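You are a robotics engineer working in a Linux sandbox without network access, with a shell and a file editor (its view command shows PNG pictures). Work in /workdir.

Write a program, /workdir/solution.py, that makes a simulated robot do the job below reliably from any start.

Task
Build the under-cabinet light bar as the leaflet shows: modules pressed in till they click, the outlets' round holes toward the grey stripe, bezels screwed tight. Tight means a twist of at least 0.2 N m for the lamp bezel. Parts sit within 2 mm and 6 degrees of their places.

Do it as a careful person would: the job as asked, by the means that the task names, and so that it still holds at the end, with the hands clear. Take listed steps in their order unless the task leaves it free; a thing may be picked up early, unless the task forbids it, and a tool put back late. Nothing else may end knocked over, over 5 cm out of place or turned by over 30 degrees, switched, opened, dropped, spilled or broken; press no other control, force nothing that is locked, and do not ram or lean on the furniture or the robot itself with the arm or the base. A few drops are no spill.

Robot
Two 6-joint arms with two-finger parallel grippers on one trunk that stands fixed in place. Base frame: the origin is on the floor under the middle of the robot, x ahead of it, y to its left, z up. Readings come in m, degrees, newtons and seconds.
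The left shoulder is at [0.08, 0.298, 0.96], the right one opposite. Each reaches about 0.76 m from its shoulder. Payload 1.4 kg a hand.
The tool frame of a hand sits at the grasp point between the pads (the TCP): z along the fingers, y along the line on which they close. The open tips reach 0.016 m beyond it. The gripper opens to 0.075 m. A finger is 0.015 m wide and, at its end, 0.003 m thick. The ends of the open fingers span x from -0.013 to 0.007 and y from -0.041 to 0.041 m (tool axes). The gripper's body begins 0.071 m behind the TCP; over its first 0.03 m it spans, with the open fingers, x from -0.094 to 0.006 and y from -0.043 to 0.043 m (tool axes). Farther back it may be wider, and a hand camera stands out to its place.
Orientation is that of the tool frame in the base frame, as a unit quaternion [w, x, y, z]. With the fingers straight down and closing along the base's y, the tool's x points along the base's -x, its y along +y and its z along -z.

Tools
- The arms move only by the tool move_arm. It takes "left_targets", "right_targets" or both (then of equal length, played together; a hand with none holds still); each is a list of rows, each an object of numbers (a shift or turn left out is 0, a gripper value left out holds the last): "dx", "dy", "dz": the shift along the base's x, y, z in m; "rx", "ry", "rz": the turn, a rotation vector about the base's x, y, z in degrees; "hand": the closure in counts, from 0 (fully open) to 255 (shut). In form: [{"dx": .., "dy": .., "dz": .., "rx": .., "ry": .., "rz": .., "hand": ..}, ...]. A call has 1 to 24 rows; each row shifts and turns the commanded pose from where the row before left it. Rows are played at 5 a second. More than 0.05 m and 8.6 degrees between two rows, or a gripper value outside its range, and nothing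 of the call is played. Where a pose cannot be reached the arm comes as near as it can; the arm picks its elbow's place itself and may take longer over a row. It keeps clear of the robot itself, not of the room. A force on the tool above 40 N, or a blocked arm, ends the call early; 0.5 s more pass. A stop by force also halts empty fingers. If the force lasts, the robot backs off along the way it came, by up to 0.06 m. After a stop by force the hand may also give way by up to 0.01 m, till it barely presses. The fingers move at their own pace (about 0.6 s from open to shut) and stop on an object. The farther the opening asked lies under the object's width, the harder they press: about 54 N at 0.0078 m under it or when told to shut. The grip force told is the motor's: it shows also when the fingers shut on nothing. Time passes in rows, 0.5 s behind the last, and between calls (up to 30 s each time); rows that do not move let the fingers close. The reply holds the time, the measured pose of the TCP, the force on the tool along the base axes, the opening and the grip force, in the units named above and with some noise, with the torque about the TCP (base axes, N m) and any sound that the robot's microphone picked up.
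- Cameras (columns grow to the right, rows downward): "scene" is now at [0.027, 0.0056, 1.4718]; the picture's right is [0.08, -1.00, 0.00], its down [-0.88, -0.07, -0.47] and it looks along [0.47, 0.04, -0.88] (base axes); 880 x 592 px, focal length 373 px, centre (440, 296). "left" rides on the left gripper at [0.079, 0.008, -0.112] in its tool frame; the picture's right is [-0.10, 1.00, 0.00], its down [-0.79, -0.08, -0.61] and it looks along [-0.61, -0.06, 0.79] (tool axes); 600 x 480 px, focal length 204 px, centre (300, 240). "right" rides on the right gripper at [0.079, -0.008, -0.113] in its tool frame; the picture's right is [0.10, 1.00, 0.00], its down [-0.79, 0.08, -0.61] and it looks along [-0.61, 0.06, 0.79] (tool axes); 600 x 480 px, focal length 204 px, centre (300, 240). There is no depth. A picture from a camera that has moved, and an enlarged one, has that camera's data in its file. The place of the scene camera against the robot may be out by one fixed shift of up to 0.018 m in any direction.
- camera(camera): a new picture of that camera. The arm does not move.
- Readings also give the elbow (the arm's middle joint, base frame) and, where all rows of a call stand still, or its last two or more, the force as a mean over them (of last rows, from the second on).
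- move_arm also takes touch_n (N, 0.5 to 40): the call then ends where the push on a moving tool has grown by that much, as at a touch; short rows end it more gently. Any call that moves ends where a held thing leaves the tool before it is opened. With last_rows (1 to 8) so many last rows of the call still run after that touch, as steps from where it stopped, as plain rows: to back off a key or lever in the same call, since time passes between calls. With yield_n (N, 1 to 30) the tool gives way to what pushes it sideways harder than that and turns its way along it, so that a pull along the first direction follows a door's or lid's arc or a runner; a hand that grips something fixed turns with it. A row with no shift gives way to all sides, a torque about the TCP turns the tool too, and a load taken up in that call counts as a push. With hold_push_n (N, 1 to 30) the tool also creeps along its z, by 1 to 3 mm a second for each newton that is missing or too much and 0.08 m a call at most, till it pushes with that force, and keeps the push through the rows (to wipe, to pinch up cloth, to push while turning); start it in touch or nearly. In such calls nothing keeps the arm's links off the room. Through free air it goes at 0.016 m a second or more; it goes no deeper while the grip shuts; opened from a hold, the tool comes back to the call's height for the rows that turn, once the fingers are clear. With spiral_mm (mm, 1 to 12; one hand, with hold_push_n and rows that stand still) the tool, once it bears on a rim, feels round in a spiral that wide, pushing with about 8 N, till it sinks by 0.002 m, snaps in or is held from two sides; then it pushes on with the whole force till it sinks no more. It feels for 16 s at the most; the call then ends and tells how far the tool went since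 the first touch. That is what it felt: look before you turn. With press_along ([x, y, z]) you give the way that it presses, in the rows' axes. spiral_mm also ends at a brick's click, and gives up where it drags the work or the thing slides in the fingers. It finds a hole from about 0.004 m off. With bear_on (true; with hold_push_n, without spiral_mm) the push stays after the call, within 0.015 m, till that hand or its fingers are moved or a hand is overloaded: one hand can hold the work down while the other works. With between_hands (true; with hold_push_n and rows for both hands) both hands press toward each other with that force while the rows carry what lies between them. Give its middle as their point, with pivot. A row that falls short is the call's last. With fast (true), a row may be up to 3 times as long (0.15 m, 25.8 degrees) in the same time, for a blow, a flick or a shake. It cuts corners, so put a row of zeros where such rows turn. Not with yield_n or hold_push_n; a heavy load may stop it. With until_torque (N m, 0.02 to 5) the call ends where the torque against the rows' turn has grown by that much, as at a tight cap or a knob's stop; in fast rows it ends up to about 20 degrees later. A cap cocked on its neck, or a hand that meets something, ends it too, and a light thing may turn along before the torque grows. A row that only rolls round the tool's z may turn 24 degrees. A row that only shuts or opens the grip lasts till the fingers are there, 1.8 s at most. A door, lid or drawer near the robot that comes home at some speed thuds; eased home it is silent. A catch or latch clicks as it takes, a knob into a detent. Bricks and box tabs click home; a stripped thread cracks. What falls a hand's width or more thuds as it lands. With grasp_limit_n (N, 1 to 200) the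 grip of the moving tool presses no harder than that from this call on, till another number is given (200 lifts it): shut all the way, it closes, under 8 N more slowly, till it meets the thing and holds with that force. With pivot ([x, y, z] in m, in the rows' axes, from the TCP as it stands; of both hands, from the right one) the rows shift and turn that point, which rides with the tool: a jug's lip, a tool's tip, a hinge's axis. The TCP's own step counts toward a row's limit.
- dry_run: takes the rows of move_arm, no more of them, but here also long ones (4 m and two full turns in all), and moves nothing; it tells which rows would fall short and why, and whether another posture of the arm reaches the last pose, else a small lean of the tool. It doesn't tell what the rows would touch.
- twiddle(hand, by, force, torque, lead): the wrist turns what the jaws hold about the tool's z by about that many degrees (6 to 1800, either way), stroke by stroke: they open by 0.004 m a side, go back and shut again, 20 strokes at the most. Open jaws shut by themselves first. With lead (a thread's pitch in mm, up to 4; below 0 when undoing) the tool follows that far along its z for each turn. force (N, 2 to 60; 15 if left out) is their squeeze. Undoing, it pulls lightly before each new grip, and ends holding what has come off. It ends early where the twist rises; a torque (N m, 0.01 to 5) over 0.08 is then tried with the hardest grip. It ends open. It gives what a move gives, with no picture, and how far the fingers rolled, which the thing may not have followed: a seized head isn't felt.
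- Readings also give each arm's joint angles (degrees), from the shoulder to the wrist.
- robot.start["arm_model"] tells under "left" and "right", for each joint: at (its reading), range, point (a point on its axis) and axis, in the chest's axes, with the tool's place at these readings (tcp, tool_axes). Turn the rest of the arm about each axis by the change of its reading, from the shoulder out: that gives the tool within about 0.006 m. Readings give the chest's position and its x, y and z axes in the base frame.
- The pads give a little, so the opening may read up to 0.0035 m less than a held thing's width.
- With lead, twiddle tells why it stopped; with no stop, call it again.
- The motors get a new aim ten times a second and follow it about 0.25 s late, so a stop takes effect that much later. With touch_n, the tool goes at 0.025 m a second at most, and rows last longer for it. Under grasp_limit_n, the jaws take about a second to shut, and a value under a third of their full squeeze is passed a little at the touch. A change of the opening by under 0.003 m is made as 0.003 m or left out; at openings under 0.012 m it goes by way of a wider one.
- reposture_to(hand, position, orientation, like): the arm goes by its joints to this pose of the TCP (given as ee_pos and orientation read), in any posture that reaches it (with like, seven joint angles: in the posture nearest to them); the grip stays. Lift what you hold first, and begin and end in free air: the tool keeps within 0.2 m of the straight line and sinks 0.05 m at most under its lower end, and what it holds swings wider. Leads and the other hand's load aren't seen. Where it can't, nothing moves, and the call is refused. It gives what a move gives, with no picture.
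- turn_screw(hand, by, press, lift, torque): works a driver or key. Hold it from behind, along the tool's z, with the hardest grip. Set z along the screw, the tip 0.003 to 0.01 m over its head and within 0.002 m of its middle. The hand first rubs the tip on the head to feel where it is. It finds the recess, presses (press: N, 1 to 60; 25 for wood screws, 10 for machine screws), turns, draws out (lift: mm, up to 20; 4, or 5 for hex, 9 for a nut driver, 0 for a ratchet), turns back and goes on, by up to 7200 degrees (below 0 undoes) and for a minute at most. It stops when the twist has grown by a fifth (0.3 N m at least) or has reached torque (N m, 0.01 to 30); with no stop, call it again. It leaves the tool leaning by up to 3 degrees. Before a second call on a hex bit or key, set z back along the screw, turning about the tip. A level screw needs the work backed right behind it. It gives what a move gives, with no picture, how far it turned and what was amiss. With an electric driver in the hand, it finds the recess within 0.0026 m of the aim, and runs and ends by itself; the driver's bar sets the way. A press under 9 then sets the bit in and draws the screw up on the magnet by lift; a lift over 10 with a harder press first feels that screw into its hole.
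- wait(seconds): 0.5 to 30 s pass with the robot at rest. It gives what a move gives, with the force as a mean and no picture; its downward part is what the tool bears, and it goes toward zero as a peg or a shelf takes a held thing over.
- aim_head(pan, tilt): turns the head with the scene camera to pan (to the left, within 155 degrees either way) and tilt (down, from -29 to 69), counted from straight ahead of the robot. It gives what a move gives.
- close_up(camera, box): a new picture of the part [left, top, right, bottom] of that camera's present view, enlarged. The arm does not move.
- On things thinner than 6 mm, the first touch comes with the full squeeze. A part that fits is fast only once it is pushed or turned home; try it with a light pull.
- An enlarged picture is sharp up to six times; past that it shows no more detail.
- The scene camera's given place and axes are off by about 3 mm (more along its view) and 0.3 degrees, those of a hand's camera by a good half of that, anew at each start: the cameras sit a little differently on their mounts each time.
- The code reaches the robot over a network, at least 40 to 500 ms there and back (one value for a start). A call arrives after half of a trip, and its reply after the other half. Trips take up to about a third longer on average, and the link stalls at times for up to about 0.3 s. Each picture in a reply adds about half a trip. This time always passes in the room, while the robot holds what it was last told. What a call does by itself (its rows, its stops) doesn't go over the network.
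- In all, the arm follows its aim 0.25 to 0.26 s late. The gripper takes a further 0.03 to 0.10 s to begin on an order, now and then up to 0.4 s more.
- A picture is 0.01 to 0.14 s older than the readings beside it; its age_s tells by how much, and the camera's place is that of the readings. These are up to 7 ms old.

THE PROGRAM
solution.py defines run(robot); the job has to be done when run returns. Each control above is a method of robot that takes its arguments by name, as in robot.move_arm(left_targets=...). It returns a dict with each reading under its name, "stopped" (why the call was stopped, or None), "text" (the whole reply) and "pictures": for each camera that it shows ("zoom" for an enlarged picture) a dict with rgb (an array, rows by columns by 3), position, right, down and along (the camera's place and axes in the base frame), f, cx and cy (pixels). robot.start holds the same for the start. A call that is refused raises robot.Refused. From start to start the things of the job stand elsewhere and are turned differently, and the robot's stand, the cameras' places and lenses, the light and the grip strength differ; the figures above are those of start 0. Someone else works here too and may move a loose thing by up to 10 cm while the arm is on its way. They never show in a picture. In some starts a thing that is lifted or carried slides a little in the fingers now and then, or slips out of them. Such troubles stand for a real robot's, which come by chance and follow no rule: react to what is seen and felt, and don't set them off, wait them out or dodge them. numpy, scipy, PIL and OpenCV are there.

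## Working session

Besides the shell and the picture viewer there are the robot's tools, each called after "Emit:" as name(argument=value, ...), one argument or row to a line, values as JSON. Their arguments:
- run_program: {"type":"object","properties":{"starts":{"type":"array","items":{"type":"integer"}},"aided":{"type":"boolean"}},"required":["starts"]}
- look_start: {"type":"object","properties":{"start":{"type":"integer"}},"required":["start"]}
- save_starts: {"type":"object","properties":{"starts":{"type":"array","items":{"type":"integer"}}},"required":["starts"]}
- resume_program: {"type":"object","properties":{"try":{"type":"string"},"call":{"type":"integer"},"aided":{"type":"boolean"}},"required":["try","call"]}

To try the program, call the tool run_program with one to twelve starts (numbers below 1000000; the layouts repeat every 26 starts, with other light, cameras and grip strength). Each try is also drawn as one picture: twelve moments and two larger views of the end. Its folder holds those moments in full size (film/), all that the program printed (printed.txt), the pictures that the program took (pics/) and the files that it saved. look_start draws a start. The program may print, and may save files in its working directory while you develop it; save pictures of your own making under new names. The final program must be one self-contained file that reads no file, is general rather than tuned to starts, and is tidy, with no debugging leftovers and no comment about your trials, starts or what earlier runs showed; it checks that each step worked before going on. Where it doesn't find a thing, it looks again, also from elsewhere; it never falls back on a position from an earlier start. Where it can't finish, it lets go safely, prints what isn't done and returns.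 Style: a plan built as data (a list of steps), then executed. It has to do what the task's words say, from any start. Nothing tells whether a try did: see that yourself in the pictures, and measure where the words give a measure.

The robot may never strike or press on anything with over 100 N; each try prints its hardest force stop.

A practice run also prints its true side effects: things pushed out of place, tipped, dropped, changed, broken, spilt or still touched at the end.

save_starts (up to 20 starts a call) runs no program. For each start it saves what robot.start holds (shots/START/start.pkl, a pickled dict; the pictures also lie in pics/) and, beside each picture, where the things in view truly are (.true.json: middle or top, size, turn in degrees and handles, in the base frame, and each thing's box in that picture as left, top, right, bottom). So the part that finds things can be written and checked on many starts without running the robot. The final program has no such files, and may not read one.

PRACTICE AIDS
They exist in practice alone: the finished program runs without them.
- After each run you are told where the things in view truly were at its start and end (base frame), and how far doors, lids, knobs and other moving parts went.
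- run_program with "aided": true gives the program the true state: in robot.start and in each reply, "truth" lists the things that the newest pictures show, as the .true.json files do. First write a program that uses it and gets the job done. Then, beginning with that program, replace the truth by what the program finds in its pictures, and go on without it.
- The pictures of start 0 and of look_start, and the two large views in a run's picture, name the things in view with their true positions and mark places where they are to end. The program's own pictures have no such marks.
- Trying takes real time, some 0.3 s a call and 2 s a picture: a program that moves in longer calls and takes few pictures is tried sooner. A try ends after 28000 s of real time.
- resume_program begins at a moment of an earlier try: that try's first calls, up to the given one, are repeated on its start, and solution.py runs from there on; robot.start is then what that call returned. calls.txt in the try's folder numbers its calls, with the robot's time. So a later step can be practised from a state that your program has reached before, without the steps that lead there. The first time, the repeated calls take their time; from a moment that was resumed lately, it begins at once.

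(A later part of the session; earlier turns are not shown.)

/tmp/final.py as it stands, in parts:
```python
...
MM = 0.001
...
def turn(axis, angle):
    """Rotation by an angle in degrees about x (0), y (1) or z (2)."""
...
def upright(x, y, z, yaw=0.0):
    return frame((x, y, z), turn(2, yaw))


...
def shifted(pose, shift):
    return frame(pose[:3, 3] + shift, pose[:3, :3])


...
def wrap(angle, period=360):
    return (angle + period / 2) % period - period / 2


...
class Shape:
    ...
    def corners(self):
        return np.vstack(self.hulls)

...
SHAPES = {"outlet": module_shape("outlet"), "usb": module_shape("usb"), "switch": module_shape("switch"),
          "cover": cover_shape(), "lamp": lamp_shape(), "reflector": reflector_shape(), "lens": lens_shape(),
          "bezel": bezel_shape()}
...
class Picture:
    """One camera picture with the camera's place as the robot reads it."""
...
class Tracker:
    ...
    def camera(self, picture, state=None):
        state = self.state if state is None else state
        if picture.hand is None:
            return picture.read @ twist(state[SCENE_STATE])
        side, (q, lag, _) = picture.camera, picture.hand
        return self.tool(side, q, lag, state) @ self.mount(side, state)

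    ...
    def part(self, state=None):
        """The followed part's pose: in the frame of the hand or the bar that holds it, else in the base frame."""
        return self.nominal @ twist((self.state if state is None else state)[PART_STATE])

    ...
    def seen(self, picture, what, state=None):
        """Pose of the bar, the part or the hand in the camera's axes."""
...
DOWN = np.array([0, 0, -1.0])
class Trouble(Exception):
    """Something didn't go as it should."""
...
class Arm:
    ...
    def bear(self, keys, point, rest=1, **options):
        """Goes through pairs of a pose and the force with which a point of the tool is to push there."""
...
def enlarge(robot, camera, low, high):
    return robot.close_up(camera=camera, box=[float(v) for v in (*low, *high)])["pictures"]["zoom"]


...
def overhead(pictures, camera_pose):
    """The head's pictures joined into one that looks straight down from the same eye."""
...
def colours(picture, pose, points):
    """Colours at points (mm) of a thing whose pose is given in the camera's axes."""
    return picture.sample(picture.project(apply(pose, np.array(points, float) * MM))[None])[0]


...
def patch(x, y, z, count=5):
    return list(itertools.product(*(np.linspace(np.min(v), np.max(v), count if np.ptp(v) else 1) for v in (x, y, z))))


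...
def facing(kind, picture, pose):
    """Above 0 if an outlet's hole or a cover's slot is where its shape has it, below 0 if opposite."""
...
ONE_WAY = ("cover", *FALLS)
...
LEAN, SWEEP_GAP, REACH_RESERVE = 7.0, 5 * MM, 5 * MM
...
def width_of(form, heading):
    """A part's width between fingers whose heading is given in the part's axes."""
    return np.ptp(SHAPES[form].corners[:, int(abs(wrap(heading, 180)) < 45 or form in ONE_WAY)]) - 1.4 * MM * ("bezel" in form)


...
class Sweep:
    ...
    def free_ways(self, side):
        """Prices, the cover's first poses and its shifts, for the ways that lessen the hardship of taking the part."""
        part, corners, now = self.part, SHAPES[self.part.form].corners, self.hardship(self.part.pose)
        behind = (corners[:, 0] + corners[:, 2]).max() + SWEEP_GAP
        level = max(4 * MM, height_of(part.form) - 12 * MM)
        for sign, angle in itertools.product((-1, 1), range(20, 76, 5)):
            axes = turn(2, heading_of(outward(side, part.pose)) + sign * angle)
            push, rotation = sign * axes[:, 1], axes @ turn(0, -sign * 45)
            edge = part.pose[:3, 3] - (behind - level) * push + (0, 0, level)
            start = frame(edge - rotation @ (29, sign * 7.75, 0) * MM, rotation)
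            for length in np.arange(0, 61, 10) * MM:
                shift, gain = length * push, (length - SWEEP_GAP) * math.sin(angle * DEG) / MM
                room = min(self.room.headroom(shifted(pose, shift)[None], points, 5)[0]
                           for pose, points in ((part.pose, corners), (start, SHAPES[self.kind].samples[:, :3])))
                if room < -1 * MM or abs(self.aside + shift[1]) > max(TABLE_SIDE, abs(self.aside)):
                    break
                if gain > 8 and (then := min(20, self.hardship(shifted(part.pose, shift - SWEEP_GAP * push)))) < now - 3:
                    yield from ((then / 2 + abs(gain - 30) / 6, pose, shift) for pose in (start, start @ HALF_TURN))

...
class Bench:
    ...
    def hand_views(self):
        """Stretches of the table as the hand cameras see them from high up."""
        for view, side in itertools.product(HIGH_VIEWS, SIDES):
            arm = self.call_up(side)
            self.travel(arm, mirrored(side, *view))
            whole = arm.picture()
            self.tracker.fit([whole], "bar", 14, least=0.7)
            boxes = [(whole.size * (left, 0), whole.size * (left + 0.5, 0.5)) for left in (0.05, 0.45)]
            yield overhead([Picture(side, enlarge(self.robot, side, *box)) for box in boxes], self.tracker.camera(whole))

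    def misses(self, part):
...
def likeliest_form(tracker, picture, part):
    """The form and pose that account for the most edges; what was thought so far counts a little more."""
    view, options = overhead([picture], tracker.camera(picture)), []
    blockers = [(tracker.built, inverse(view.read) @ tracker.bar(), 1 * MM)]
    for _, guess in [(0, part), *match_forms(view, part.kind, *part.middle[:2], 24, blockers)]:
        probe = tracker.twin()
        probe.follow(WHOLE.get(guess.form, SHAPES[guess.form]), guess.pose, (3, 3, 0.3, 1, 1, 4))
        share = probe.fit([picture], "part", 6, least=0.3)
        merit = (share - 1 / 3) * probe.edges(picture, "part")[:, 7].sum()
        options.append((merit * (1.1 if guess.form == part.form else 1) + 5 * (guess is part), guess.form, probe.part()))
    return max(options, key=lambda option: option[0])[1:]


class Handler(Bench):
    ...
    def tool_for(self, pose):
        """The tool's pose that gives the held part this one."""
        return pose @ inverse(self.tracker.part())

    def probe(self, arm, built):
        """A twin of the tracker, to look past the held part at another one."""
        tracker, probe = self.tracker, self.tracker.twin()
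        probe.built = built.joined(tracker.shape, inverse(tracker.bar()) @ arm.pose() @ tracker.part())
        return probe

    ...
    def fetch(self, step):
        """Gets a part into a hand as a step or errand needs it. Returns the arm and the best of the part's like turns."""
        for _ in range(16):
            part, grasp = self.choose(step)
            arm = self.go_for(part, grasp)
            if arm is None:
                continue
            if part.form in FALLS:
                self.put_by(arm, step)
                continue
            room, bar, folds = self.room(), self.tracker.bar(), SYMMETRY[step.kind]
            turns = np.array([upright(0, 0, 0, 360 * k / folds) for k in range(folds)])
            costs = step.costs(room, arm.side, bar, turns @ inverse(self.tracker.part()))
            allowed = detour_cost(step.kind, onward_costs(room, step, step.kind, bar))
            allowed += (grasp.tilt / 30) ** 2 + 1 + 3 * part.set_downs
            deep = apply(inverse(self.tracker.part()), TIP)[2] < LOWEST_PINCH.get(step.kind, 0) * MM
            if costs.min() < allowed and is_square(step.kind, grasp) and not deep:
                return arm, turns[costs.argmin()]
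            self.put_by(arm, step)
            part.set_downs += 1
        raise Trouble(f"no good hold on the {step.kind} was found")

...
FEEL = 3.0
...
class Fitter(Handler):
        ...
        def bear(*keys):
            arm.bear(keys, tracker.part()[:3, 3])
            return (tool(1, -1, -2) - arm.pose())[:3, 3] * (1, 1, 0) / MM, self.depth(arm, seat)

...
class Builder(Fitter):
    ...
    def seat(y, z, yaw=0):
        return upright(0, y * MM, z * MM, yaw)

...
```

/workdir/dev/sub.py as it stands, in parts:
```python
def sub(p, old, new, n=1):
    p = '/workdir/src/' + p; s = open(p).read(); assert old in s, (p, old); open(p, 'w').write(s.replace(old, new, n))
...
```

```bash
cd /workdir; cat src/j_fitter.py
```

```text
# ---------------------------------------------------------------- fitting

SIDE_PUSHES = (1.6, 2.3, 3.0, 3.7, 4.4)
NUDGES = [(0, 0), (0, 0), (-1.5, 1.5), (-1.5, -1.5), (1.5, 0), (-2.5, 0)]
PRESSES = (8, 12, 16, 19, 22, 25, 28, 31, 34)
FEEL = 3.0
TIGHT = 0.3


class Astray(Trouble):
    """A part that was let go isn't in its seat."""


class Fitter(Handler):
    """Fits parts to the housing."""

    @property
    def clicks(self):
        return sum(arm.clicks for arm in self.arms.values())

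    def offset(self, arm, seat):
        """The followed part's pose in its seat's axes."""
        tracker = self.tracker
        if tracker.holder == "bar":
            return inverse(seat) @ tracker.part()
        return inverse(tracker.bar() @ seat) @ arm.pose() @ tracker.part()

    def depth(self, arm, seat):
        """How many mm the part still has to sink."""
        return self.offset(arm, seat)[2, 3] / MM

    def within(self, arm, seat, depth, aside=2.5, lean=5):
        """Whether the part is over its seat and no more than so many mm short of it."""
        offset = self.offset(arm, seat)
        near = -3 * MM < offset[2, 3] < depth * MM and norm(offset[:2, 3]) < aside * MM and lean_of(offset) < lean
        return near and self.tracker.shape is not None

    def entered(self, arm, kind, seat, slack=0.0):
        """Whether the held part is well in its seat."""
        entry = ENTRIES[kind]
        return self.clicks > 0 or self.within(arm, seat, entry.inside, entry.aside + slack, 2 * entry.aside)

    def look_at_work(self, arm, span=4):
        """Finds the housing and the followed part in one look."""
        tracker = self.tracker
        tracker.loosen(BAR_STATE, NUDGED)
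        tracker.loosen(PART_STATE, np.ones(6) * bool(self.held))
        picture, part, housing = self.look(arm, span, wide=True)
        if housing < HOUSING_FOUND:
            raise Trouble("the housing isn't where it was")
        if self.held and part < 0.55:
            self.check_hold(arm)
        elif self.held and self.held.kind == "outlet" and facing("outlet", picture, tracker.seen(picture, "part")) < -0.4:
            raise Trouble("the outlet faces the wrong way")
        return part

    def approach(self, arm, pose):
        if norm((arm.pose() - pose)[:2, 3]) > 15 * MM or apart(arm.pose(), pose)[1] > 12:
            self.travel(arm, pose)
        else:
            arm.go(pose, 6 * MM)

    def still_lies(self, arm, seat, base, others):
        """Tells, with the next part in hand, whether the loose part that it is to cover is in its seat."""
        tracker = self.tracker
        self.travel(arm, self.tool_for(raised(tracker.bar() @ seat, (ENTRIES[self.held.kind].height + 42) * MM)))
        self.look_at_work(arm)
        probe = self.probe(arm, assembled(others))
        probe.follow(SHAPES[base.kind], base.seat, (1, 1, 0.7, 1.5, 1.5, 0), "bar")
        picture = arm.picture(apply(probe.seen(arm.view(), "part"), (0, 0, 0)), 0.04)
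        share = probe.fit([picture], "part", 2, least=FOUND)
        offset = inverse(base.seat) @ probe.part()
        led = colours(picture, probe.seen(picture, "bar") @ upright(*base.seat[:2, 3], 0), patch((-4, 4), (-4, 4), 20.6))
        yellow = np.median(tint(led, np.zeros(3))[2])
        shown(probe, [picture], share, 0, False)  #D
        log("  beneath", base.kind, "%.2f yellow %.2f" % (share, yellow), rel(offset))  #D
        covered = base.kind == "reflector" or yellow < 0.22
        return covered and share >= FOUND and norm(offset[:3, 3]) < 2.5 * MM and lean_of(offset) < 5

    def lean_in(self, arm, kind, seat, nudge):
        """Dips one edge of the part into its seat, slides it till it meets the wall, and rights it."""
        tracker, entry = self.tracker, ENTRIES[kind]
        axes = tracker.bar()[:3, :3]
        lead, inboard = outward(arm.side, tracker.bar() @ seat), np.zeros(3)
        if kind in MODULES:
            lead = axes @ unit(np.sign(lead @ axes) * (1, 1, 0))
        if kind == "cover":
            lead, inboard = axes[:, 0] * np.sign(axes[0, 0]), -np.sign(seat[1, 3]) * axes[:, 1]
        aside = (nudge[0] * lead + nudge[1] * np.cross((0, 0, 1), lead) * (kind != "cover")) * MM

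        def tool(lean, back, up, out=0.0):
            pose = raised(tracker.bar() @ seat, entry.height * MM)
            pose = tipped(pose[:3, 3] + lead * entry.reach * MM, lead, lean * LEAN * np.sign(entry.reach)) @ pose
            return self.tool_for(shifted(pose, aside - (back * lead + up * DOWN + out * inboard) * MM))

        def bear(*keys):
            arm.bear(keys, tracker.part()[:3, 3])
            log("  bear", rel(inverse(frame(rotation=seat[:3, :3].T)) @ self.offset(arm, seat) @ frame(rotation=seat[:3, :3].T)), np.round(keys[-1][1], 1))  #D
            return (tool(1, -1, -2) - arm.pose())[:3, 3] * (1, 1, 0) / MM, self.depth(arm, seat)

        self.approach(arm, tool(1, entry.back, 14, 4))
        self.look_at_work(arm)
        arm.go(tool(1, entry.back, 4, 4), 3 * MM)
        hug = 1.8 * inboard
        if kind == "cover":
            self.settle(arm, tool(1, entry.back, 2.5, 3), (2.5, 2.5, 2))
            arm.play(arm.rows(arm.line(tool(1, entry.back, 2.5)), tracker.part()[:3, 3], hug) + [{}] * 2)
        else:
            arm.go(tool(1, entry.back, -2), 2 * MM, rest=0)
        left, dipped = bear(*[(tool(1, entry.back, -2), hug + share * FEEL * DOWN) for share in (0.3, 0.6, 1)])
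        push = 0 * lead
        for strength in SIDE_PUSHES:
            before = left @ lead
            push = lead if kind == "cover" else unit(left + lead * max(1, 4 - before))
            left, depth = bear((tool(1, 0, -2), hug + strength * push + FEEL * DOWN))
            if depth < dipped - 2.5 or left @ lead < -1.2:
                push = 0 * lead
                break
            if depth < dipped - 0.6 and before - 0.5 < left @ lead < 1.5:
                break
        bear(*[(tool(lean, 0, -2), hug + 1.2 * push + FEEL * DOWN) for lean in (0.67, 0.33, 0)])

    def sink(self, arm, kind, seat, rock=0.0):
        """Lets the part down as far as it goes easily, rocking it by so many degrees."""
        floor, before = ENTRIES[kind].floor, np.inf
        while floor + 1 < self.depth(arm, seat) < before - 0.7:
            before = self.depth(arm, seat)
            pose = raised(self.tracker.bar() @ seat, max(floor, before - 4) * MM)
            ways = [tipped(pose[:3, 3], turn(2, 90 * k)[0], rock) for k in range(4 if rock else 1)] + [np.eye(4)]
            arm.bear([(self.tool_for(way @ pose), (FEEL + 1 + rock) * DOWN) for way in ways], self.tracker.part()[:3, 3])
            log("  sunk", rel(self.offset(arm, seat)), rock)  #D
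        arm.relax()
        self.look_at_work(arm)
        log("  in?", rel(self.offset(arm, seat)))  #D

    def insert(self, arm, kind, seat):
        """Brings the held part well into its seat."""
        entry = ENTRIES[kind]
        for nudge in NUDGES:
            self.lean_in(arm, kind, seat, nudge)
            self.sink(arm, kind, seat)
            if not self.entered(arm, kind, seat) and self.within(arm, seat, entry.height + 2):
                self.sink(arm, kind, seat, rock=2.5)
            if self.entered(arm, kind, seat):
                return
            arm.rise((entry.height + 8 - self.depth(arm, seat)) * MM, 4 * MM)
        raise Trouble(f"the {kind} doesn't go into its seat")

    def press(self, arm, pose, point, most=PRESSES[-1]):
        """Pushes down harder and harder till there is a click or the arm can do no more."""
        arm.lag[:] = 0
        push, clicks = FEEL * DOWN, self.clicks
        for force in PRESSES:
            harder = arm.firm_push(pose, point, force)
            if self.clicks > clicks or force > most or harder is None:
                break
            if not arm.bear([(pose, (push + harder) / 2), (pose, harder)], point, 2, may_stop=True):
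                return
            push = harder
            log("  press", force, push, arm.reply[arm.side + "_ft_force"], (arm.pose() - pose)[:3, 3] * 1000, self.clicks)  #D
        arm.bear([(pose, share * push) for share in (0.6, 0.3, 0)], point, 2)

    def push_home(self, arm, kind, seat, up, most):
        """Presses a part that stands in its seat, so many mm short of home, with the fingertips."""
        tracker, gap = self.tracker, {"cover": 0, "lamp": 24 * MM}.get(kind, 27 * MM)
        top = {"cover": 30, "lamp": 15.6}.get(kind, 32) * MM
        tip, room = np.array([5, 0, 15.5]) * MM, self.room()
        headings = np.arange(0, 360, 10 if kind in ROUND else 90 if kind in MODULES else 180)
        angles = np.array(list(itertools.product(headings, np.arange(3, 46, 3))))
        poses = np.array([frame((0, 0, top) - attitude(*pair) @ tip, attitude(*pair)) for pair in angles])
        costs = room.cost(arm.side, raised(tracker.bar() @ seat, 4 * MM) @ poses, gap) + (angles[:, 1] / 20) ** 2
        if costs.min() >= NOWHERE:
            raise Trouble(f"the {kind} can't be pressed")

        def tool(height):
            return raised(tracker.bar() @ seat, height * MM) @ poses[costs.argmin()]

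        arm.spread(gap)
        self.approach(arm, tool(up + 16))
        self.look_at_work(arm)
        self.settle(arm, tool(up + 5), (3, 1.5, 3))
        arm.go(tool(up), 3 * MM, rest=0)
        for height in np.arange(up, -2, -2):
            arm.bear([(tool(max(0, height)), 4 * DOWN)], tip)
        log("  tips on", angles[costs.argmin()], (arm.pose() - tool(0))[:3, 3] * 1000)  #D
        self.press(arm, tool(0), tip, most)
        arm.rise(30 * MM)

    def inspect_seat(self, arm, kind, seat, play, good, up=0.0, strict=False):
        """Tells whether a part that was let go is no more than so many mm (good) short of its seat.

        Play is how far it can lie off (mm, degrees). In doubt it is looked at from other sides too;
        if it isn't found at all, the tracker stops following it.
        """
        tracker, seen, play = self.tracker, False, np.array(play, float)
        others = (pose for side, pose in self.viewpoints(tracker.bar() @ seat) if side == arm.side)
        for pose in itertools.chain([None], itertools.islice(others, 2)):
            if pose is not None:
                arm.spread(OPEN)
                self.travel(arm, pose)
            if seen:
                tracker.loosen(PART_STATE, play / 2)
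            else:
                play *= 1 if pose is None else 1.8
                tracker.follow(SHAPES[kind], raised(seat, up * MM), play, "bar")
            share = self.look_at_work(arm, 2 * max(play[:3]))
            log("  sits", rel(self.offset(arm, seat)))  #D
            if share >= (CLEAR if strict else FOUND) and self.within(arm, seat, good, 1.8, 3 if strict else 5):
                return True
            seen |= share >= FOUND and self.depth(arm, seat) > -3
        if not seen:
            tracker.forget()
        return False

    def slide_on(self, arm, kind, seat):
        self.insert(arm, kind, seat)
        self.release(arm)
        arm.rise(30 * MM)
        arm.spread(50 * MM)

    def push_flush(self, arm, kind, seat):
        for most in (12, 22, 0):
            if self.inspect_seat(arm, kind, seat, (0.4, 0.6, 6, 1, 1, 0.5), 1.2 if most == 12 else 1.9, 2):
                return
            if not self.within(arm, seat, 20, 3):
                raise Astray("the cover isn't on its rail")
            if most:
                self.push_home(arm, kind, seat, max(0, self.depth(arm, seat)), most)
                arm.spread(50 * MM)
        raise Trouble("the cover doesn't sit flush")

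    def press_in(self, arm, kind, seat):
        self.insert(arm, kind, seat)
        if not self.clicks:
            self.press(arm, self.tool_for(self.tracker.bar() @ seat), self.tracker.part()[:3, 3])
        self.release(arm, 8 * MM)
        arm.rise(30 * MM)

    def click_home(self, arm, kind, seat):
        sits = self.inspect_seat(arm, kind, seat, (0.5, 0.5, 3, 1, 1, 0.5), 5)
        if not sits and not self.clicks:
            raise Astray(f"the {kind} isn't down in its seat")
        if sits and (not self.clicks or self.depth(arm, seat) > 2.5):
            self.push_home(arm, kind, seat, max(1, self.depth(arm, seat)), 22 if self.clicks else PRESSES[-1])
        if not self.clicks:
            raise Trouble(f"the {kind} hasn't clicked")

    def lay_in(self, arm, kind, seat):
        self.insert(arm, kind, seat)
        arm.bear([(self.tool_for(self.tracker.bar() @ seat), FEEL * DOWN)], self.tracker.part()[:3, 3], 2)
        self.release(arm)
        arm.rise(25 * MM)

    def put_over(self, arm, kind, seat):
        """Lowers the held part straight till it rests, and lets go."""
        tracker, entry = self.tracker, ENTRIES[kind]

        def above(height):
            return self.tool_for(raised(tracker.bar() @ seat, height * MM))

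        for _ in range(4):
            self.approach(arm, above(entry.height + 16))
            self.look_at_work(arm)
            self.settle(arm, above(entry.height + 2), (2, 2, 3))
            arm.go(above(entry.floor + 2), 3 * MM, rest=0)
            arm.bear([(above(entry.floor), force * DOWN) for force in (1, 2, 3)], tracker.part()[:3, 3], 2)
            arm.relax()
            self.look_at_work(arm)
            log("  on?", rel(self.offset(arm, seat)))  #D
            if self.entered(arm, kind, seat):
                return self.release(arm, 15 * MM)
            arm.go(above(entry.height + 6), 4 * MM)
        raise Trouble(f"the {kind} doesn't go onto its seat")

    def lay_on(self, arm, kind, seat):
        self.put_over(arm, kind, seat)
        arm.rise(12 * MM)
        self.line_up(arm, seat)

    def swing(self, arm, place, hold):
        """Turns the open fingers round a place on the housing, till they have this pose in its axes."""
        place = self.tracker.bar() @ place
        back = yaw_of(arm.pose() @ inverse(place @ hold))
        angles = np.linspace(back, 0, 2 + int(abs(back) / 7))
        arm.follow([arm.wanted(place @ upright(0, 0, 0, angle) @ hold) for angle in angles])

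    def line_up(self, arm, seat):
        """Shuts the fingers lightly round a lamp and what lies on it, from two sides, to set them in line."""
        tracker, place, opening = self.tracker, upright(*seat[:2, 3], 3 * MM), 58 * MM

        def tool(hold, up=0):
            return raised(tracker.bar() @ place, up * MM) @ hold

        headings, tilt = choose_stroke(self.room(), arm.side, "lamp", tracker.bar() @ place, opening)
        first, second = sorted((grasp_pose("lamp", heading, tilt) for heading in headings[:16][[0, -1]]),
                               key=lambda hold: apart(arm.pose(), tool(hold))[1])
        log("  line up", headings[0], headings[-1], tilt)  #D
        tracker.follow(tracker.shape, seat, (2, 2, 2, 4, 4, 0), "bar")
        arm.spread(opening)
        self.approach(arm, tool(first, 36))
        self.look_at_work(arm)
        self.settle(arm, tool(first, 27), (3, 2.5, 4))
        arm.go(tool(first), 5 * MM)
        for hold in (first, second):
            if hold is second:
                self.swing(arm, place, hold)
            self.settle(arm, tool(hold), (3, 2.5, 2.5))
            arm.shut(6)
            log("  pinched %.1f" % (arm.gap * 1000))  #D
            arm.spread(opening)
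        arm.rise(45 * MM)

    def check_lying(self, arm, kind, seat):
        for strict in (True, True, False):
            if self.inspect_seat(arm, kind, seat, (2, 2, 2, 4, 4, 0), 1.8, strict=strict):
                return
            if not strict or not self.within(arm, seat, 8, 6, 15):
                raise Astray(f"the {kind} lies askew")
            self.line_up(arm, seat)

    def screw_tight(self, arm, kind, seat):
        tracker, place, opening = self.tracker, upright(*seat[:2, 3], 3 * MM), 70 * MM
        tracker.follow(SHAPES[kind], place, np.zeros(6), "bar")
        headings, tilt = choose_stroke(self.room(), arm.side, kind, tracker.bar() @ place, opening)
        log("  stroke", headings[0], headings[-1], tilt)  #D

        def tool(heading):
            return tracker.bar() @ place @ grasp_pose(kind, heading, tilt)

        arm.spread(opening)
        if norm(arm.pose()[:3, 3] - tool(0)[:3, 3]) > 25 * MM:
            self.travel(arm, tool(headings[0]))
        turned, stops = 0.0, 0
        while stops < 2:
            self.swing(arm, place, grasp_pose(kind, headings[0], tilt))
            tracker.loosen(BAR_STATE, (1, 1, 0.3))
            share = tracker.fit([arm.picture()], "bar", 6, least=0.6)
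            arm.shut(22)
            if turned > 1700 or abs(arm.gap - width_of(kind, 0)) > 3 * MM:
                raise Astray("the bezel doesn't come tight")
            start, point = arm.pose(), inverse(grasp_pose(kind, 0, tilt))[:3, 3]
            rows = arm.rows([arm.wanted(tool(heading)) for heading in headings[1:]], point, FEEL * DOWN)
            ran = arm.play(rows + [{}], may_stop=True, until_torque=TIGHT)
            angle = -yaw_of(arm.pose() @ inverse(start))
            turned, stops = turned + angle, 0 if ran else stops + 1 if angle < 20 else 1
            log("  turned %.0f" % turned, "%.2f" % share, tracker.state[BAR_STATE], "gap %.1f" % (arm.gap * 1000), arm.reply[arm.side + "_ft_torque"], (arm.pose() - tool(headings[-1]))[:3, 3] * 1000)  #D
            arm.relax()
            arm.spread(opening)
        arm.rise(35 * MM)
        if not self.inspect_seat(arm, kind, seat, (0.5, 0.5, 3, 2, 2, 0), 1.9):
            raise Trouble("the bezel is stiff before it is down")
```

```bash
cd /workdir; cat src/k_main.py; cat dev/build.py
```

```text
# ---------------------------------------------------------------- the job

MOST_TROUBLES = 14


class Builder(Fitter):
    """Carries out the plan's steps, and picks up again after whatever goes wrong."""

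    def __init__(self, robot, plan):
        super().__init__(robot)
        self.plan, self.step = plan, plan[0]
        self.done, self.placed = set(), {}
        self.troubles, self.doubts = collections.Counter(), collections.Counter()
        self.informed = False

    def open_steps(self):
        return [step for step in self.plan if step.name not in self.done]

    def done_steps(self, but=None):
        return [step for step in self.plan if step.name in self.done and step is not but]

    def take_stock(self):
        self.tracker.built = assembled(self.done_steps())
        self.needed = collections.Counter(step.kind for step in self.open_steps() if step.name not in self.placed)

    def build(self):
        while steps := self.open_steps():
            try:
                if not self.informed:
                    self.regain()
                self.carry_out(steps[0])
                ckpt(self, len(self.done))  #D
            except (Trouble, self.robot.Refused) as trouble:
                print(f"{steps[0].name}: {trouble}")
                self.informed = False
                self.mishaps.append(self.arm.pose())
                self.troubles[steps[0].name] += 1
                if isinstance(trouble, Astray):
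                    self.give_up_seat()
                ckpt(self, "t%d" % sum(self.troubles.values()))  #D
                if self.troubles[steps[0].name] >= MOST_TROUBLES:
                    return

    def carry_out(self, step):
        log("=====", step.name)  #D
        self.step = step
        if step.name in self.placed:
            self.return_to(step)
        else:
            for arm in self.arms.values():
                arm.clicks = 0
            if step.kind in ("lamp", "reflector"):
                self.gather(self.plan)
            if step.kind == "cover":
                self.draw_in(step, assembled([other for other in self.plan if other.kind not in ROUND]))
            arm, like = self.fetch(step)
            seat = step.seat @ like
            if step.base:
                self.check_base(arm, seat, step.base)
            step.place(self, arm, step.kind, seat)
            self.placed[step.name] = seat
        step.secure(self, self.arm, step.kind, self.placed[step.name])
        del self.placed[step.name]
        self.done.add(step.name)
        self.tracker.forget()
        self.take_stock()

    def check_base(self, arm, seat, base):
        """Takes up the step beneath again, if its part doesn't seem to lie as it was left."""
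        if self.doubts[base.name] < 2 and not self.still_lies(arm, seat, base, self.done_steps(but=base)):
            self.doubts[base.name] += 1
            self.done.remove(base.name)
            self.placed[base.name] = base.seat
            raise Trouble(f"the {base.name} needs another look")

    def return_to(self, step):
        """Makes sure that a part that was left in its seat is still there."""
        seat, inside = self.placed[step.name], ENTRIES[step.kind].inside
        side, pose = next(self.viewpoints(self.tracker.bar() @ seat))
        arm = self.call_up(side)
        arm.spread(OPEN)
        self.travel(arm, pose)
        play = (2, 2, inside / 2 + 1, 4, 4, 2)
        if step.kind in LOOSE or self.clicks:
            return
        if not self.inspect_seat(arm, step.kind, seat, play, inside + 0.5, inside / 3):
            raise Astray(f"the {step.kind} lies askew")

    def give_up_seat(self):
        """The part is to be taken up again from where it lies."""
        if self.tracker.holder == "bar":
            self.parts.append(Part(self.step.kind, self.tracker.bar() @ self.tracker.part(), checked=True))
        del self.placed[self.step.name]

    def free_hand(self):
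        """Lets go of whatever is held where it can't fall, and lifts the hand clear."""
        arm, step = self.arm, self.step
        arm.note(self.robot.wait(seconds=1))
        if self.held and arm.gap < self.held_gap - 5 * MM:
            log("LOST", self.held.kind, rel(arm.pose() @ self.tracker.part()))  #D
            if self.held.kind == step.kind and norm(self.offset(arm, step.seat)[:2, 3]) < 25 * MM:
                self.placed[step.name] = step.seat
            self.held = None
            self.tracker.forget()
        if self.held and self.held.kind == step.kind and self.entered(arm, step.kind, step.seat, 1.5):
            self.placed[step.name] = step.seat
            self.release(arm)
        elif self.held:
            self.put_by(arm, next(other for other in [step, *self.plan] if other.kind == self.held.kind))
        else:
            arm.spread(min(OPEN, arm.gap + 8 * MM))
        if arm.pose()[2, 3] < BAR_Z + 0.07:
            arm.rise(30 * MM)

    def regain(self):
        """Frees the hands and finds out anew where everything is."""
        self.free_hand()
        self.take_stock()
        if not self.calibrated:
            self.calibrate()
        self.survey()
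        self.informed = True
        if not self.done and not self.troubles: ckpt(self, 0)  #D

    def withdraw(self):
        """Leaves both hands empty and clear of the work."""
        for _ in range(3):
            try:
                self.free_hand()
                if self.calibrated:
                    self.park(self.arm)
                return
            except (Trouble, self.robot.Refused) as trouble:
                print(f"withdrawing: {trouble}")


def make_plan():
    """The leaflet's steps. Seats are in the housing's axes: x away from the grey stripe, y to the left."""
    def seat(y, z, yaw=0):
        return upright(0, y * MM, z * MM, yaw)

    cover, click = (Fitter.slide_on, Fitter.push_flush), (Fitter.press_in, Fitter.click_home)
    plan = [Step("left end cover", "cover", seat(222.75, -30), *cover),
            Step("right end cover", "cover", seat(-222.75, -30, 180), *cover)]
    modules = [("first outlet", "outlet"), ("second outlet", "outlet"), ("USB module", "usb"), ("switch", "switch")]
    plan += [Step(name, kind, seat(y, -21.2, 180), *click) for (name, kind), y in zip(modules, POCKETS)]
    for kind, z, *how in (("lamp", 0, *click), ("reflector", 16.5, Fitter.lay_in, Fitter.check_lying),
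                          ("lens", 23, Fitter.lay_on, Fitter.check_lying),
                          ("bezel", 0, Fitter.put_over, Fitter.screw_tight)):
        bases = plan[-3:] if plan[-1].kind in LOOSE else [None] * 3
        plan += [Step(f"{where} {kind}", kind, seat(y, z), *how, base)
                 for where, y, base in zip(("left", "middle", "right"), SOCKETS, bases)]
    return plan


def run(robot):
    builder = Builder(robot, make_plan())
    builder.build()
    builder.withdraw()
    left = [step.name for step in builder.open_steps()]
    print(f"Not done: {', '.join(left)}." if left else "The light bar is built.")
"""python dev/build.py [out]  -> final file;  python dev/build.py --dev 'body of run' -> self-contained file with logs"""
import glob,re,sys
dev='--dev' in sys.argv
out=[]
for f in sorted(glob.glob('/workdir/src/[a-z]_*.py')):
    out.append(''.join(l for l in open(f) if dev or not l.rstrip().endswith('#D')).strip('\n'))
s='\n\n\n'.join(out)+'\n'
if dev:
    body=sys.argv[2] if len(sys.argv)>2 else 'full(robot)'
    s+='\n\n'+open('/workdir/dev/dbg.py').read()+'\n\ndef run(robot):\n'+''.join('    '+l+'\n' for l in body.split('\n'))
else:
    bad=re.findall(r'.*(?<![.\w])(?:log|rel|shown|keep|moves|ckpt|stash)\(.*',s); assert not bad, bad
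compile(s,'solution.py','exec')
open(sys.argv[1] if len(sys.argv)>1 and not dev else '/workdir/solution.py','w').write(s); print(len(s.split('\n')),'lines')
```

```bash
cd /workdir; cat > /tmp/ed.py <<'EOF'
exec(open('dev/sub.py').read())
sub('g_planner.py', '''    return np.ptp(SHAPES[form].corners[:, int(abs(wrap(heading, 180)) < 45 or form in ONE_WAY)]) - 1.4 * MM * ("bezel" in form)
''', '''    across = int(abs(wrap(heading, 180)) < 45 or form in ONE_WAY)
    return np.ptp(SHAPES[form].corners[:, across]) - 1.4 * MM * ("bezel" in form)
''')
sub('g_planner.py', '''                if gain > 8 and (then := min(20, self.hardship(shifted(part.pose, shift - SWEEP_GAP * push)))) < now - 3:
''', '''                then = min(20, self.hardship(shifted(part.pose, shift - SWEEP_GAP * push))) if gain > 8 else now
                if then < now - 3:
''')
sub('h_bench.py', '''            yield overhead([Picture(side, enlarge(self.robot, side, *box)) for box in boxes], self.tracker.camera(whole))
''', '''            halves = [Picture(side, enlarge(self.robot, side, *box)) for box in boxes]
            yield overhead(halves, self.tracker.camera(whole))
''')
sub('i_handler.py', '''        options.append((merit * (1.1 if guess.form == part.form else 1) + 5 * (guess is part), guess.form, probe.part()))
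''', '''        merit = merit * (1.1 if guess.form == part.form else 1) + 5 * (guess is part)
        options.append((merit, guess.form, probe.part()))
''')
sub('i_handler.py', '''        """Gets a part into a hand as a step or errand needs it. Returns the arm and the best of the part's like turns."""
''', '''        """Gets a part into a hand as a step or errand needs it. Returns the arm and the part's best like turn."""
''')
sub('j_fitter.py', '''        elif self.held and self.held.kind == "outlet" and facing("outlet", picture, tracker.seen(picture, "part")) < -0.4:
            raise Trouble("the outlet faces the wrong way")
''', '''        elif self.held and self.held.kind == "outlet":
            if facing("outlet", picture, tracker.seen(picture, "part")) < -0.4:
                raise Trouble("the outlet faces the wrong way")
''')
sub('j_fitter.py', '''        led = colours(picture, probe.seen(picture, "bar") @ upright(*base.seat[:2, 3], 0), patch((-4, 4), (-4, 4), 20.6))
''', '''        socket = probe.seen(picture, "bar") @ upright(*base.seat[:2, 3], 0)
        led = colours(picture, socket, patch((-4, 4), (-4, 4), 20.6))
''')
sub('j_fitter.py', '''            arm.bear([(self.tool_for(way @ pose), (FEEL + 1 + rock) * DOWN) for way in ways], self.tracker.part()[:3, 3])
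''', '''            push = (FEEL + 1 + rock) * DOWN
            arm.bear([(self.tool_for(way @ pose), push) for way in ways], self.tracker.part()[:3, 3])
''')
EOF
python /tmp/ed.py; python dev/build.py /tmp/final.py && awk 'length>120 {print FILENAME": "FNR": "$0}' /tmp/final.py; (time python dev/t_plan.py 0 10) 2>&1 | tail -30; (time python dev/t_sweep.py 0) 2>&1 | tail -30
```

```text
2755 lines
10 10s [-26.9  -4.2] covL-3> covL27 covR0> covR21 outL9> outL45 outR46[s22 b0 -0](18)>8 outL45m7 usbR45> usbR36 swiR33 g: bezR51> g: bezL51> g:bezel:FAIL lamL39 lamR42 lamR27 refL30 refR33 refR21 lenL27 lenR33 lenR36 bezL33 bezR36 bezR24

real	0m10.979s
user	0m9.807s
sys	0m1.175s
0 [-4.  1.] 6s worst 11 cover
1 [ 12. -10.] 1s worst 1 switch
2 [-10.   4.] 1s worst 10 cover
3 [-1. 10.] 3s worst 16 usb
4 [-14.   1.] 1s worst 0 usb
5 [3. 3.] 3s lens[ 770. -357.] r tilt 42 (ok -12.0) cost 6.8 shift [-26.  15.] first grasp r 39 7; worst 10 lens
6 [16.  8.] 1s worst 1 cover
7 [ -5. -16.] 2s bezel[687. -20.] l tilt 42 (ok 30.0) cost 2.1 shift [-37. -16.] first grasp r 42 7; worst 18 usb
8 [ 5. -8.] 3s bezel[687. -51.] r tilt 30 (ok -12.0) cost 0.8 shift [-25. -31.] first grasp l 42 2; worst 13 cover
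9 [  4. -14.] 3s worst 6 outlet
10 [-27.  -4.] 5s bezel[680.  -5.] r tilt 36 (ok -12.0) cost 2.6 shift [-30.  -3.] first grasp r 36 3; bezel[768. 196.] l tilt 60 (ok 51.0) cost 13.6 shift [-37. -33.] first grasp l 57 17; bezel[734. 166.] l tilt 57 (ok 36.0) cost 3.5 shift [-35. -19.] first grasp l 48 5; worst 14 outlet
11 [-2. -2.] 1s worst 3 outlet
12 [11. 17.] 4s lens[704. -26.] r tilt 39 (ok -12.0) cost 2.6 shift [-40.  -2.] first grasp l 33 5; worst 2 lens

real	0m32.797s
user	0m30.078s
sys	0m2.790s
```

```bash
cd /workdir; cat src/e_arm.py; cat dev/dbg.py; cat dev/brief.sh
```

```text
# ---------------------------------------------------------------- arms

FRICTION = np.array([0.36, 1.4, 0.7, 0.68, 0.66, 0.58])
STIFFNESS = np.array([80, 80, 80, 10, 10, 10]) * DEG
PARK_JOINTS = {"left": np.array([55.0, 10, 90, 75, 0, 0]), "right": np.array([-55.0, 10, 90, 75, 0, 0])}
OPEN = 75 * MM
DOWN = np.array([0, 0, -1.0])


class Trouble(Exception):
    """Something didn't go as it should."""


def read_pose(reply, side):
    w, x, y, z = reply[side + "_orientation"]
    return frame(reply[side + "_ee_pos"], Rotation.from_quat([x, y, z, w]).as_matrix())


def counts(gap):
    return float(np.clip(255 * (1 - gap / OPEN), 0, 255))


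class Arm:
    """Moves one arm to true poses, leading each joint by its friction."""

    def __init__(self, robot, tracker, side):
        self.robot, self.tracker, self.side = robot, tracker, side
        self.q = joints(side, read_pose(robot.start, side))
        self.aim, self.lag = self.q.copy(), np.zeros(6)
        self.friction = FRICTION.copy()
        self.doubt = np.array([np.diag([0.5, (0.3 * friction) ** 2]) for friction in FRICTION])
        self.reply, self.gap, self.clicks = robot.start, robot.start[side + "_finger_gap"], 0
        model, eye = robot.start["arm_model"][side], Picture(side, robot.start["pictures"][side])
        chest = frame(robot.start["chest position"], np.array(robot.start["chest axes"]).T)
        u, _, vt = np.linalg.svd(np.array(model["tool_axes"]).T)
        tracker.mounts[side] = inverse(chest @ frame(model["tcp"], u @ vt)) @ eye.read

    def pose(self):
        return self.tracker.tool(self.side, self.q, self.lag)

    def view(self):
        """A stand-in for a picture taken now, to tell where things would show."""
        return View(self.side, (self.q, self.lag, self.gap))

    def wanted(self, pose):
        return np.clip(self.tracker.readings(self.side, pose, self.lag), JOINT_LOW + 1, JOINT_HIGH - 1)

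    def note(self, reply):
        q = joints(self.side, read_pose(reply, self.side))
        self.tracker.arm_moved(self.side, np.maximum(abs(q - self.q) - 0.1, 0))
        self.q, self.reply, self.gap = q, reply, reply[self.side + "_finger_gap"]
        self.clicks += bool(re.search(r"heard:.*(snap|click)", reply["text"]))
        if reply["stopped"]:
            self.restart()

    def restart(self):
        """After a stop the robot aims at where the tool is."""
        self.aim = self.q.copy()
        self.doubt[:, 0, 0] += 2

    def line(self, pose, start=None, step=25 * MM):
        """Joint readings along a straight way."""
        start = self.pose() if start is None else start
        shift, spin = pose[:3, 3] - start[:3, 3], rotvec(pose[:3, :3] @ start[:3, :3].T)
        n = max(1, math.ceil(norm(shift) / step), math.ceil(norm(spin) / (5 * DEG)))
        return [self.wanted(frame(start[:3, 3] + shift * k / n, rot(spin * k / n) @ start[:3, :3]))
                for k in range(1, n + 1)]

    def sweep(self, goal, start=None, pace=1.0):
        """Joint readings along a way on which all joints turn evenly."""
        start = self.q if start is None else start
        n = 1
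        while True:
            path = [start + (goal - start) * k / n for k in range(n + 1)]
            longest = max(self._steps(a, b) for a, b in zip(path, path[1:])) / pace
            if longest <= 1:
                return path[1:]
            n = math.ceil(n * longest)

    def _steps(self, a, b):
        distance, angle = apart(forward(self.side, a), forward(self.side, b))
        return max(distance / 0.045, angle / 8)

    def strain(self, q, point, force):
        """How far the soft joints' aim must lie beyond them for a point of the tool to push so."""
        return jacobian(self.side, q, point)[:3].T @ force / STIFFNESS

    def rows(self, path, point=(0, 0, 0), force=(0, 0, 0)):
        """Rows for a way of joint readings; the commanded pose is taken to follow them."""
        rows, last = [], self.q
        for q in path:
            moving = np.clip(abs(q - last) / 0.15, 0, 1)
            self.lag = self.lag + moving * (np.sign(q - last) - self.lag)
            rows += self.rows_to(q + self.lag * self.friction + (self.strain(q, point, force) if any(force) else 0))
            last = q
        return rows

    def rows_to(self, aim):
        rows = []
        for q in self.sweep(aim, self.aim):
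            a, b = forward(self.side, self.aim), forward(self.side, q)
            values = np.r_[b[:3, 3] - a[:3, 3], rotvec(b[:3, :3] @ a[:3, :3].T) / DEG]
            rows.append(dict(zip(("dx", "dy", "dz", "rx", "ry", "rz"), map(float, values))))
            self.aim = q.copy()
        return rows

    def play(self, rows, may_stop=False, **options):
        """Plays rows and tells whether all of them ran."""
        for first in range(0, len(rows), 24):
            self.note(self.robot.move_arm(**{self.side + "_targets": rows[first:first + 24]}, **options))
            if self.reply["stopped"] and may_stop:
                return False
            if self.reply["stopped"]:
                raise Trouble(f"the {self.side} arm was stopped: {self.reply['stopped']}")
        return True

    def follow(self, path, rest=3):
        """Goes a way through free air."""
        start = self.q
        before = (self.q, self.aim, self.lag)  #D
        self.play(self.rows(path) + [{}] * rest)
        moves(self, before, path, rest)  #D
        if rest > 1:
            self.learn(start, path[-1])

    def learn(self, start, goal):
        """Where the joints came to rest tells of their true aim and their friction."""
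        error = self.q - goal
        if apart(forward(self.side, self.q), forward(self.side, goal))[0] > (0.03 if goal[2] > 24 else 0.06):
            self.restart()
            raise Trouble(f"the {self.side} arm didn't get where it was sent")
        self.doubt[:, 0, 0] += 0.02 + np.minimum(abs(self.q - start) / 120, 0.4)
        self.doubt[:, 1, 1] += (0.03 * FRICTION) ** 2
        sliding = ((self.q - start) * self.lag > 0.3) | (error * self.lag < -0.15)
        for k in np.flatnonzero(sliding & (abs(self.lag) > 0.9)):
            slope = np.array([1, -self.lag[k]])
            gain = self.doubt[k] @ slope / (slope @ self.doubt[k] @ slope + 0.1)
            self.doubt[k] -= np.outer(gain, slope @ self.doubt[k])
            self.aim[k], self.friction[k] = (self.aim[k], self.friction[k]) + gain * np.clip(error[k], -2, 2)
        self.friction = np.clip(self.friction, 0.3 * FRICTION, 2 * FRICTION)

    def go(self, pose, step=25 * MM, rest=3):
        self.follow(self.line(pose, step=step), rest)

    def rise(self, height, step=10 * MM):
        self.go(raised(self.pose(), height), step, rest=2)

    def bear(self, keys, point, rest=1, **options):
        """Goes through pairs of a pose and the force with which a point of the tool is to push there."""
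        rows = []
        self.lag[1] = 1
        for pose, force in keys:
            q = self.wanted(pose)
            rows += self.rows_to(q + self.lag * self.friction * (1, 1, 1, 0, 0, 0) + self.strain(q, point, force))
        return self.play(rows + [{}] * rest, **options)

    def firm_push(self, pose, point, force):
        """The straightest push with this downward force that the soft joints can give, if there is one."""
        q, away = self.wanted(pose), outward(self.side, pose)
        for slant in np.arange(0, 0.46, 0.05):
            push = force * (DOWN + slant * away)
            distance, angle = apart(forward(self.side, q), forward(self.side, q + self.strain(q, point, push)))
            if distance < 0.122 and angle < 18:
                return push
        return None

    def relax(self):
        """Stops pushing, and stays."""
        self.play(self.rows_to(self.q + np.clip(self.aim - self.q, -0.5 * self.friction, 0.5 * self.friction)) + [{}])

    def spread(self, gap):
        if abs(gap - self.gap) > 1.5 * MM:
            self.play([{"hand": counts(gap)}])

    def shut(self, force):
        self.play([{"hand": 255}, {}], grasp_limit_n=force)

    def picture(self, around=None, radius=None):
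        """The hand camera's whole view, or an enlarged one round a point in the camera's axes."""
        if around is None:
            data = self.robot.camera(camera=self.side)["pictures"][self.side]
        else:
            whole = self.robot.start["pictures"][self.side]
            size = np.array(np.shape(whole["rgb"])[1::-1])
            middle = np.array([whole["cx"], whole["cy"]]) + whole["f"] * around[:2] / around[2]
            half = size / size[1] * np.clip(whole["f"] * radius / around[2], size[1] / 12, size[1] / 2.2)
            middle = np.clip(middle, half + 0.01, size - half - 0.01)
            data = enlarge(self.robot, self.side, middle - half, middle + half)
        picture = Picture(self.side, data)
        q = joints(self.side, picture.read @ inverse(self.tracker.mounts[self.side]))
        picture.hand = (q, self.lag.copy(), self.gap)
        return picture


def enlarge(robot, camera, low, high):
    return robot.close_up(camera=camera, box=[float(v) for v in (*low, *high)])["pictures"]["zoom"]


def move_both(left, right, left_path, right_path):
    starts = left.q, right.q
    rows = [left.rows(left_path), right.rows(right_path)]
    count = max(map(len, rows)) + 3
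    rows = [own + [{}] * (count - len(own)) for own in rows]
    for first in range(0, count, 24):
        reply = left.robot.move_arm(left_targets=rows[0][first:first + 24], right_targets=rows[1][first:first + 24])
        left.note(reply)
        right.note(reply)
        if reply["stopped"]:
            raise Trouble(f"the arms were stopped: {reply['stopped']}")
    left.learn(starts[0], left_path[-1])
    right.learn(starts[1], right_path[-1])
"""development helpers, exec'd after the sources"""
import pickle, os, time, glob, sys, traceback
np.set_printoptions(suppress=True, linewidth=250, precision=1)
_dev = {'n': 0, 'robot': None}
def log(*a): print('%4d' % (_dev['robot'].n if _dev['robot'] else 0), *a)
def overlay(tr, picture, whats, up=1.5):
    im = cv2.resize(picture.rgb[:, :, ::-1], None, fx=up, fy=up, interpolation=cv2.INTER_CUBIC)
    for what in whats:
        e = tr.edges(picture, what)
        for u, v in picture.project(e[:, :3]) * up - 0.5:
            cv2.circle(im, (int(u * 16), int(v * 16)), 14, (255, 0, 255) if what == 'part' else (0, 160, 0), -1, cv2.LINE_AA, 4)
    return im
def _name(tag):
    os.makedirs('fits', exist_ok=True); return 'fits/%04d_%s.jpg' % (_dev['robot'].n, tag)
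def keep(rgb, tag): cv2.imwrite(_name(tag), rgb[:, :, ::-1], [1, 85])
def shown(tr, pictures, share, housing, wide):
    cv2.imwrite(_name('look'), np.hstack([overlay(tr, p, ['bar', 'part'] if wide else ['part'], 720 / p.size[1]) for p in pictures]), [1, 85])
    log('  look %.2f' % share, tr.state[PART_STATE], *(['bar %.2f' % housing, tr.state[BAR_STATE]] if wide else []))
def rel(T):
    return np.r_[T[:3, 3] * 1000, rotvec(T[:3, :3]) / DEG].round(1)
class Counted:
    def __init__(self, robot, n=0): self.__dict__.update(robot=robot, n=n, time=0); _dev['robot'] = self
    def __getattr__(self, k):
        v = getattr(self.robot, k)
        if not callable(v) or k == 'Refused': return v
        def call(**a):
            self.__dict__['n'] += 1
            r = v(**a); self.__dict__['time'] = r.get('time_s', self.time)
            for l in r['text'].split('\n'):
                if k == 'move_arm' and not l.startswith(('left_', 'right_', 'left joints', 'right joints', 'chest', 'head', 'time_s', 'truth', 'stops so far')): log('  **', l[:260])
            return r
        return call
def ckpt(cell, name):
    r = cell.robot
    for a in cell.arms.values(): a.reply = {k: v for k, v in a.reply.items() if k != 'pictures'}
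    state = dict(n=r.n, start=r.start, tracker=dict(cell.tracker.__dict__), arms={s: {k: v for k, v in a.__dict__.items() if k not in ('robot', 'tracker')} for s, a in cell.arms.items()},
                 cell={k: v for k, v in cell.__dict__.items() if k not in ('robot', 'tracker', 'arms', 'arm', 'plan', 'step')}, side=cell.arm.side, step=cell.step.name)
    class P(pickle.Pickler):
        def persistent_id(self, o):
            if isinstance(o, Shape):
                for k, s in SHAPES.items():
                    if s is o: return ('shape', k)
            if type(o).__name__ in ('Part', 'Shape', 'Picture'): return ('obj', type(o).__name__, id(o), {k: None if k == '_field' else v for k, v in o.__dict__.items()})
    with open('ck_%s.pkl' % name, 'wb') as f: P(f).dump(state)
    log('CKPT', name, 't=%.0f' % r.time)
    if name == _dev.get('last'): raise SystemExit
def restore(robot, path, Cell=None):
    memo = {}
    class U(pickle.Unpickler):
        def persistent_load(self, p):
            if p[0] == 'shape': return SHAPES[p[1]]
            if p[2] not in memo: memo[p[2]] = object.__new__(globals()[p[1]]); memo[p[2]].__dict__.update(p[3])
            return memo[p[2]]
    state = U(open(path, 'rb')).load()
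    r = Counted(robot, state['n']); r.__dict__['start'] = state['start']
    cell = Builder(r, make_plan()); cell.__dict__.update(state['cell']); cell.tracker.__dict__.update(state['tracker'])
    for s, a in cell.arms.items(): a.__dict__.update(state['arms'][s])
    t = cell.tracker; k = len(Tracker().state) - len(t.state); t.state, t.cov = np.pad(t.state, (0, k)), np.pad(t.cov, (0, k))
    cell.arm = cell.arms[state.get('side', 'left')]
    if 'step' in state: cell.step = next(s for s in cell.plan if s.name == state['step'])
    else:
        k = 18 - sum(cell.needed.values()); cell.done = {s.name for s in cell.plan[:k]}; cell.informed = cell.calibrated = True; cell.take_stock()
    return cell
def truth(robot, *names, camera='scene'):
    for t in robot.camera(camera=camera).get('truth', []):
        if any(n in t['name'] for n in names): log('   T', t['name'], t['centre'], t['yaw'], t['tilt'], {k: v for k, v in t.items() if k not in ('name', 'centre', 'size', 'yaw', 'tilt', 'foot_top_z', 'box')})
def quiet():
    """keeps the tool's reply short: the log goes to out.txt"""
    sys.stdout = open('out.txt', 'w', buffering=1)
def moves(arm, before, path, rest):
    with open('moves.pkl', 'ab') as f: pickle.dump((_dev['robot'].n, arm.side, before, np.array(path), rest, arm.q, arm.aim, arm.lag, arm.friction), f)
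def full(robot, last=None, c=None):
    quiet(); _dev['last'] = last
    try:
        if c is None: c = Builder(Counted(robot), make_plan())
        c.build(); c.withdraw(); log('FINISHED' if not c.open_steps() else 'GAVE UP')
    except SystemExit: pass
    except BaseException:
        print(traceback.format_exc()); ckpt(c, 'end')
    return c
def again(robot, folder, k, last=None):
    return full(robot, last, restore(robot, '/workdir/runs/%s/ck_%s.pkl' % (folder, k)))
def stash(cell, part, picture):
    tr = cell.tracker
    with open('exam_%04d.pkl' % _dev['robot'].n, 'wb') as f:
        pickle.dump(dict(state=tr.state, cov=tr.cov, mounts=tr.mounts, done=[s.name for s in cell.done_steps()], form=part.form, pose=part.pose, camera=picture.camera, hand=picture.hand,
                         data=dict(rgb=picture.rgb, f=picture.f, cx=picture.centre[0], cy=picture.centre[1], position=picture.read[:3, 3], right=picture.read[:3, 0], down=picture.read[:3, 1], along=picture.read[:3, 2])), f)
# sh dev/brief.sh RUN : the main events of each start
for d in /workdir/runs/$1_start*; do echo "#### $(basename $d)"; grep -v "^ *[0-9]* *\(look\|settle\|bear\|sunk\|sighted\|shut\|mount\|choose\|set down\|in?\|sits\|press\|turned\|stroke\|tips\|on?\|head:\|=====\|calibrated\|beneath\)\|heard: snap\|torque grew\|CKPT\|^    \|^  File" $d/out.txt | cut -c1-${2:-150}; grep CKPT $d/out.txt | awk '{printf "%s:%s@%s ", $3, substr($4,3), $1}'; echo; done
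```

```bash
cd /workdir; python dev/build.py --dev && cp -r src dev/src_043
```

```text
2894 lines
```

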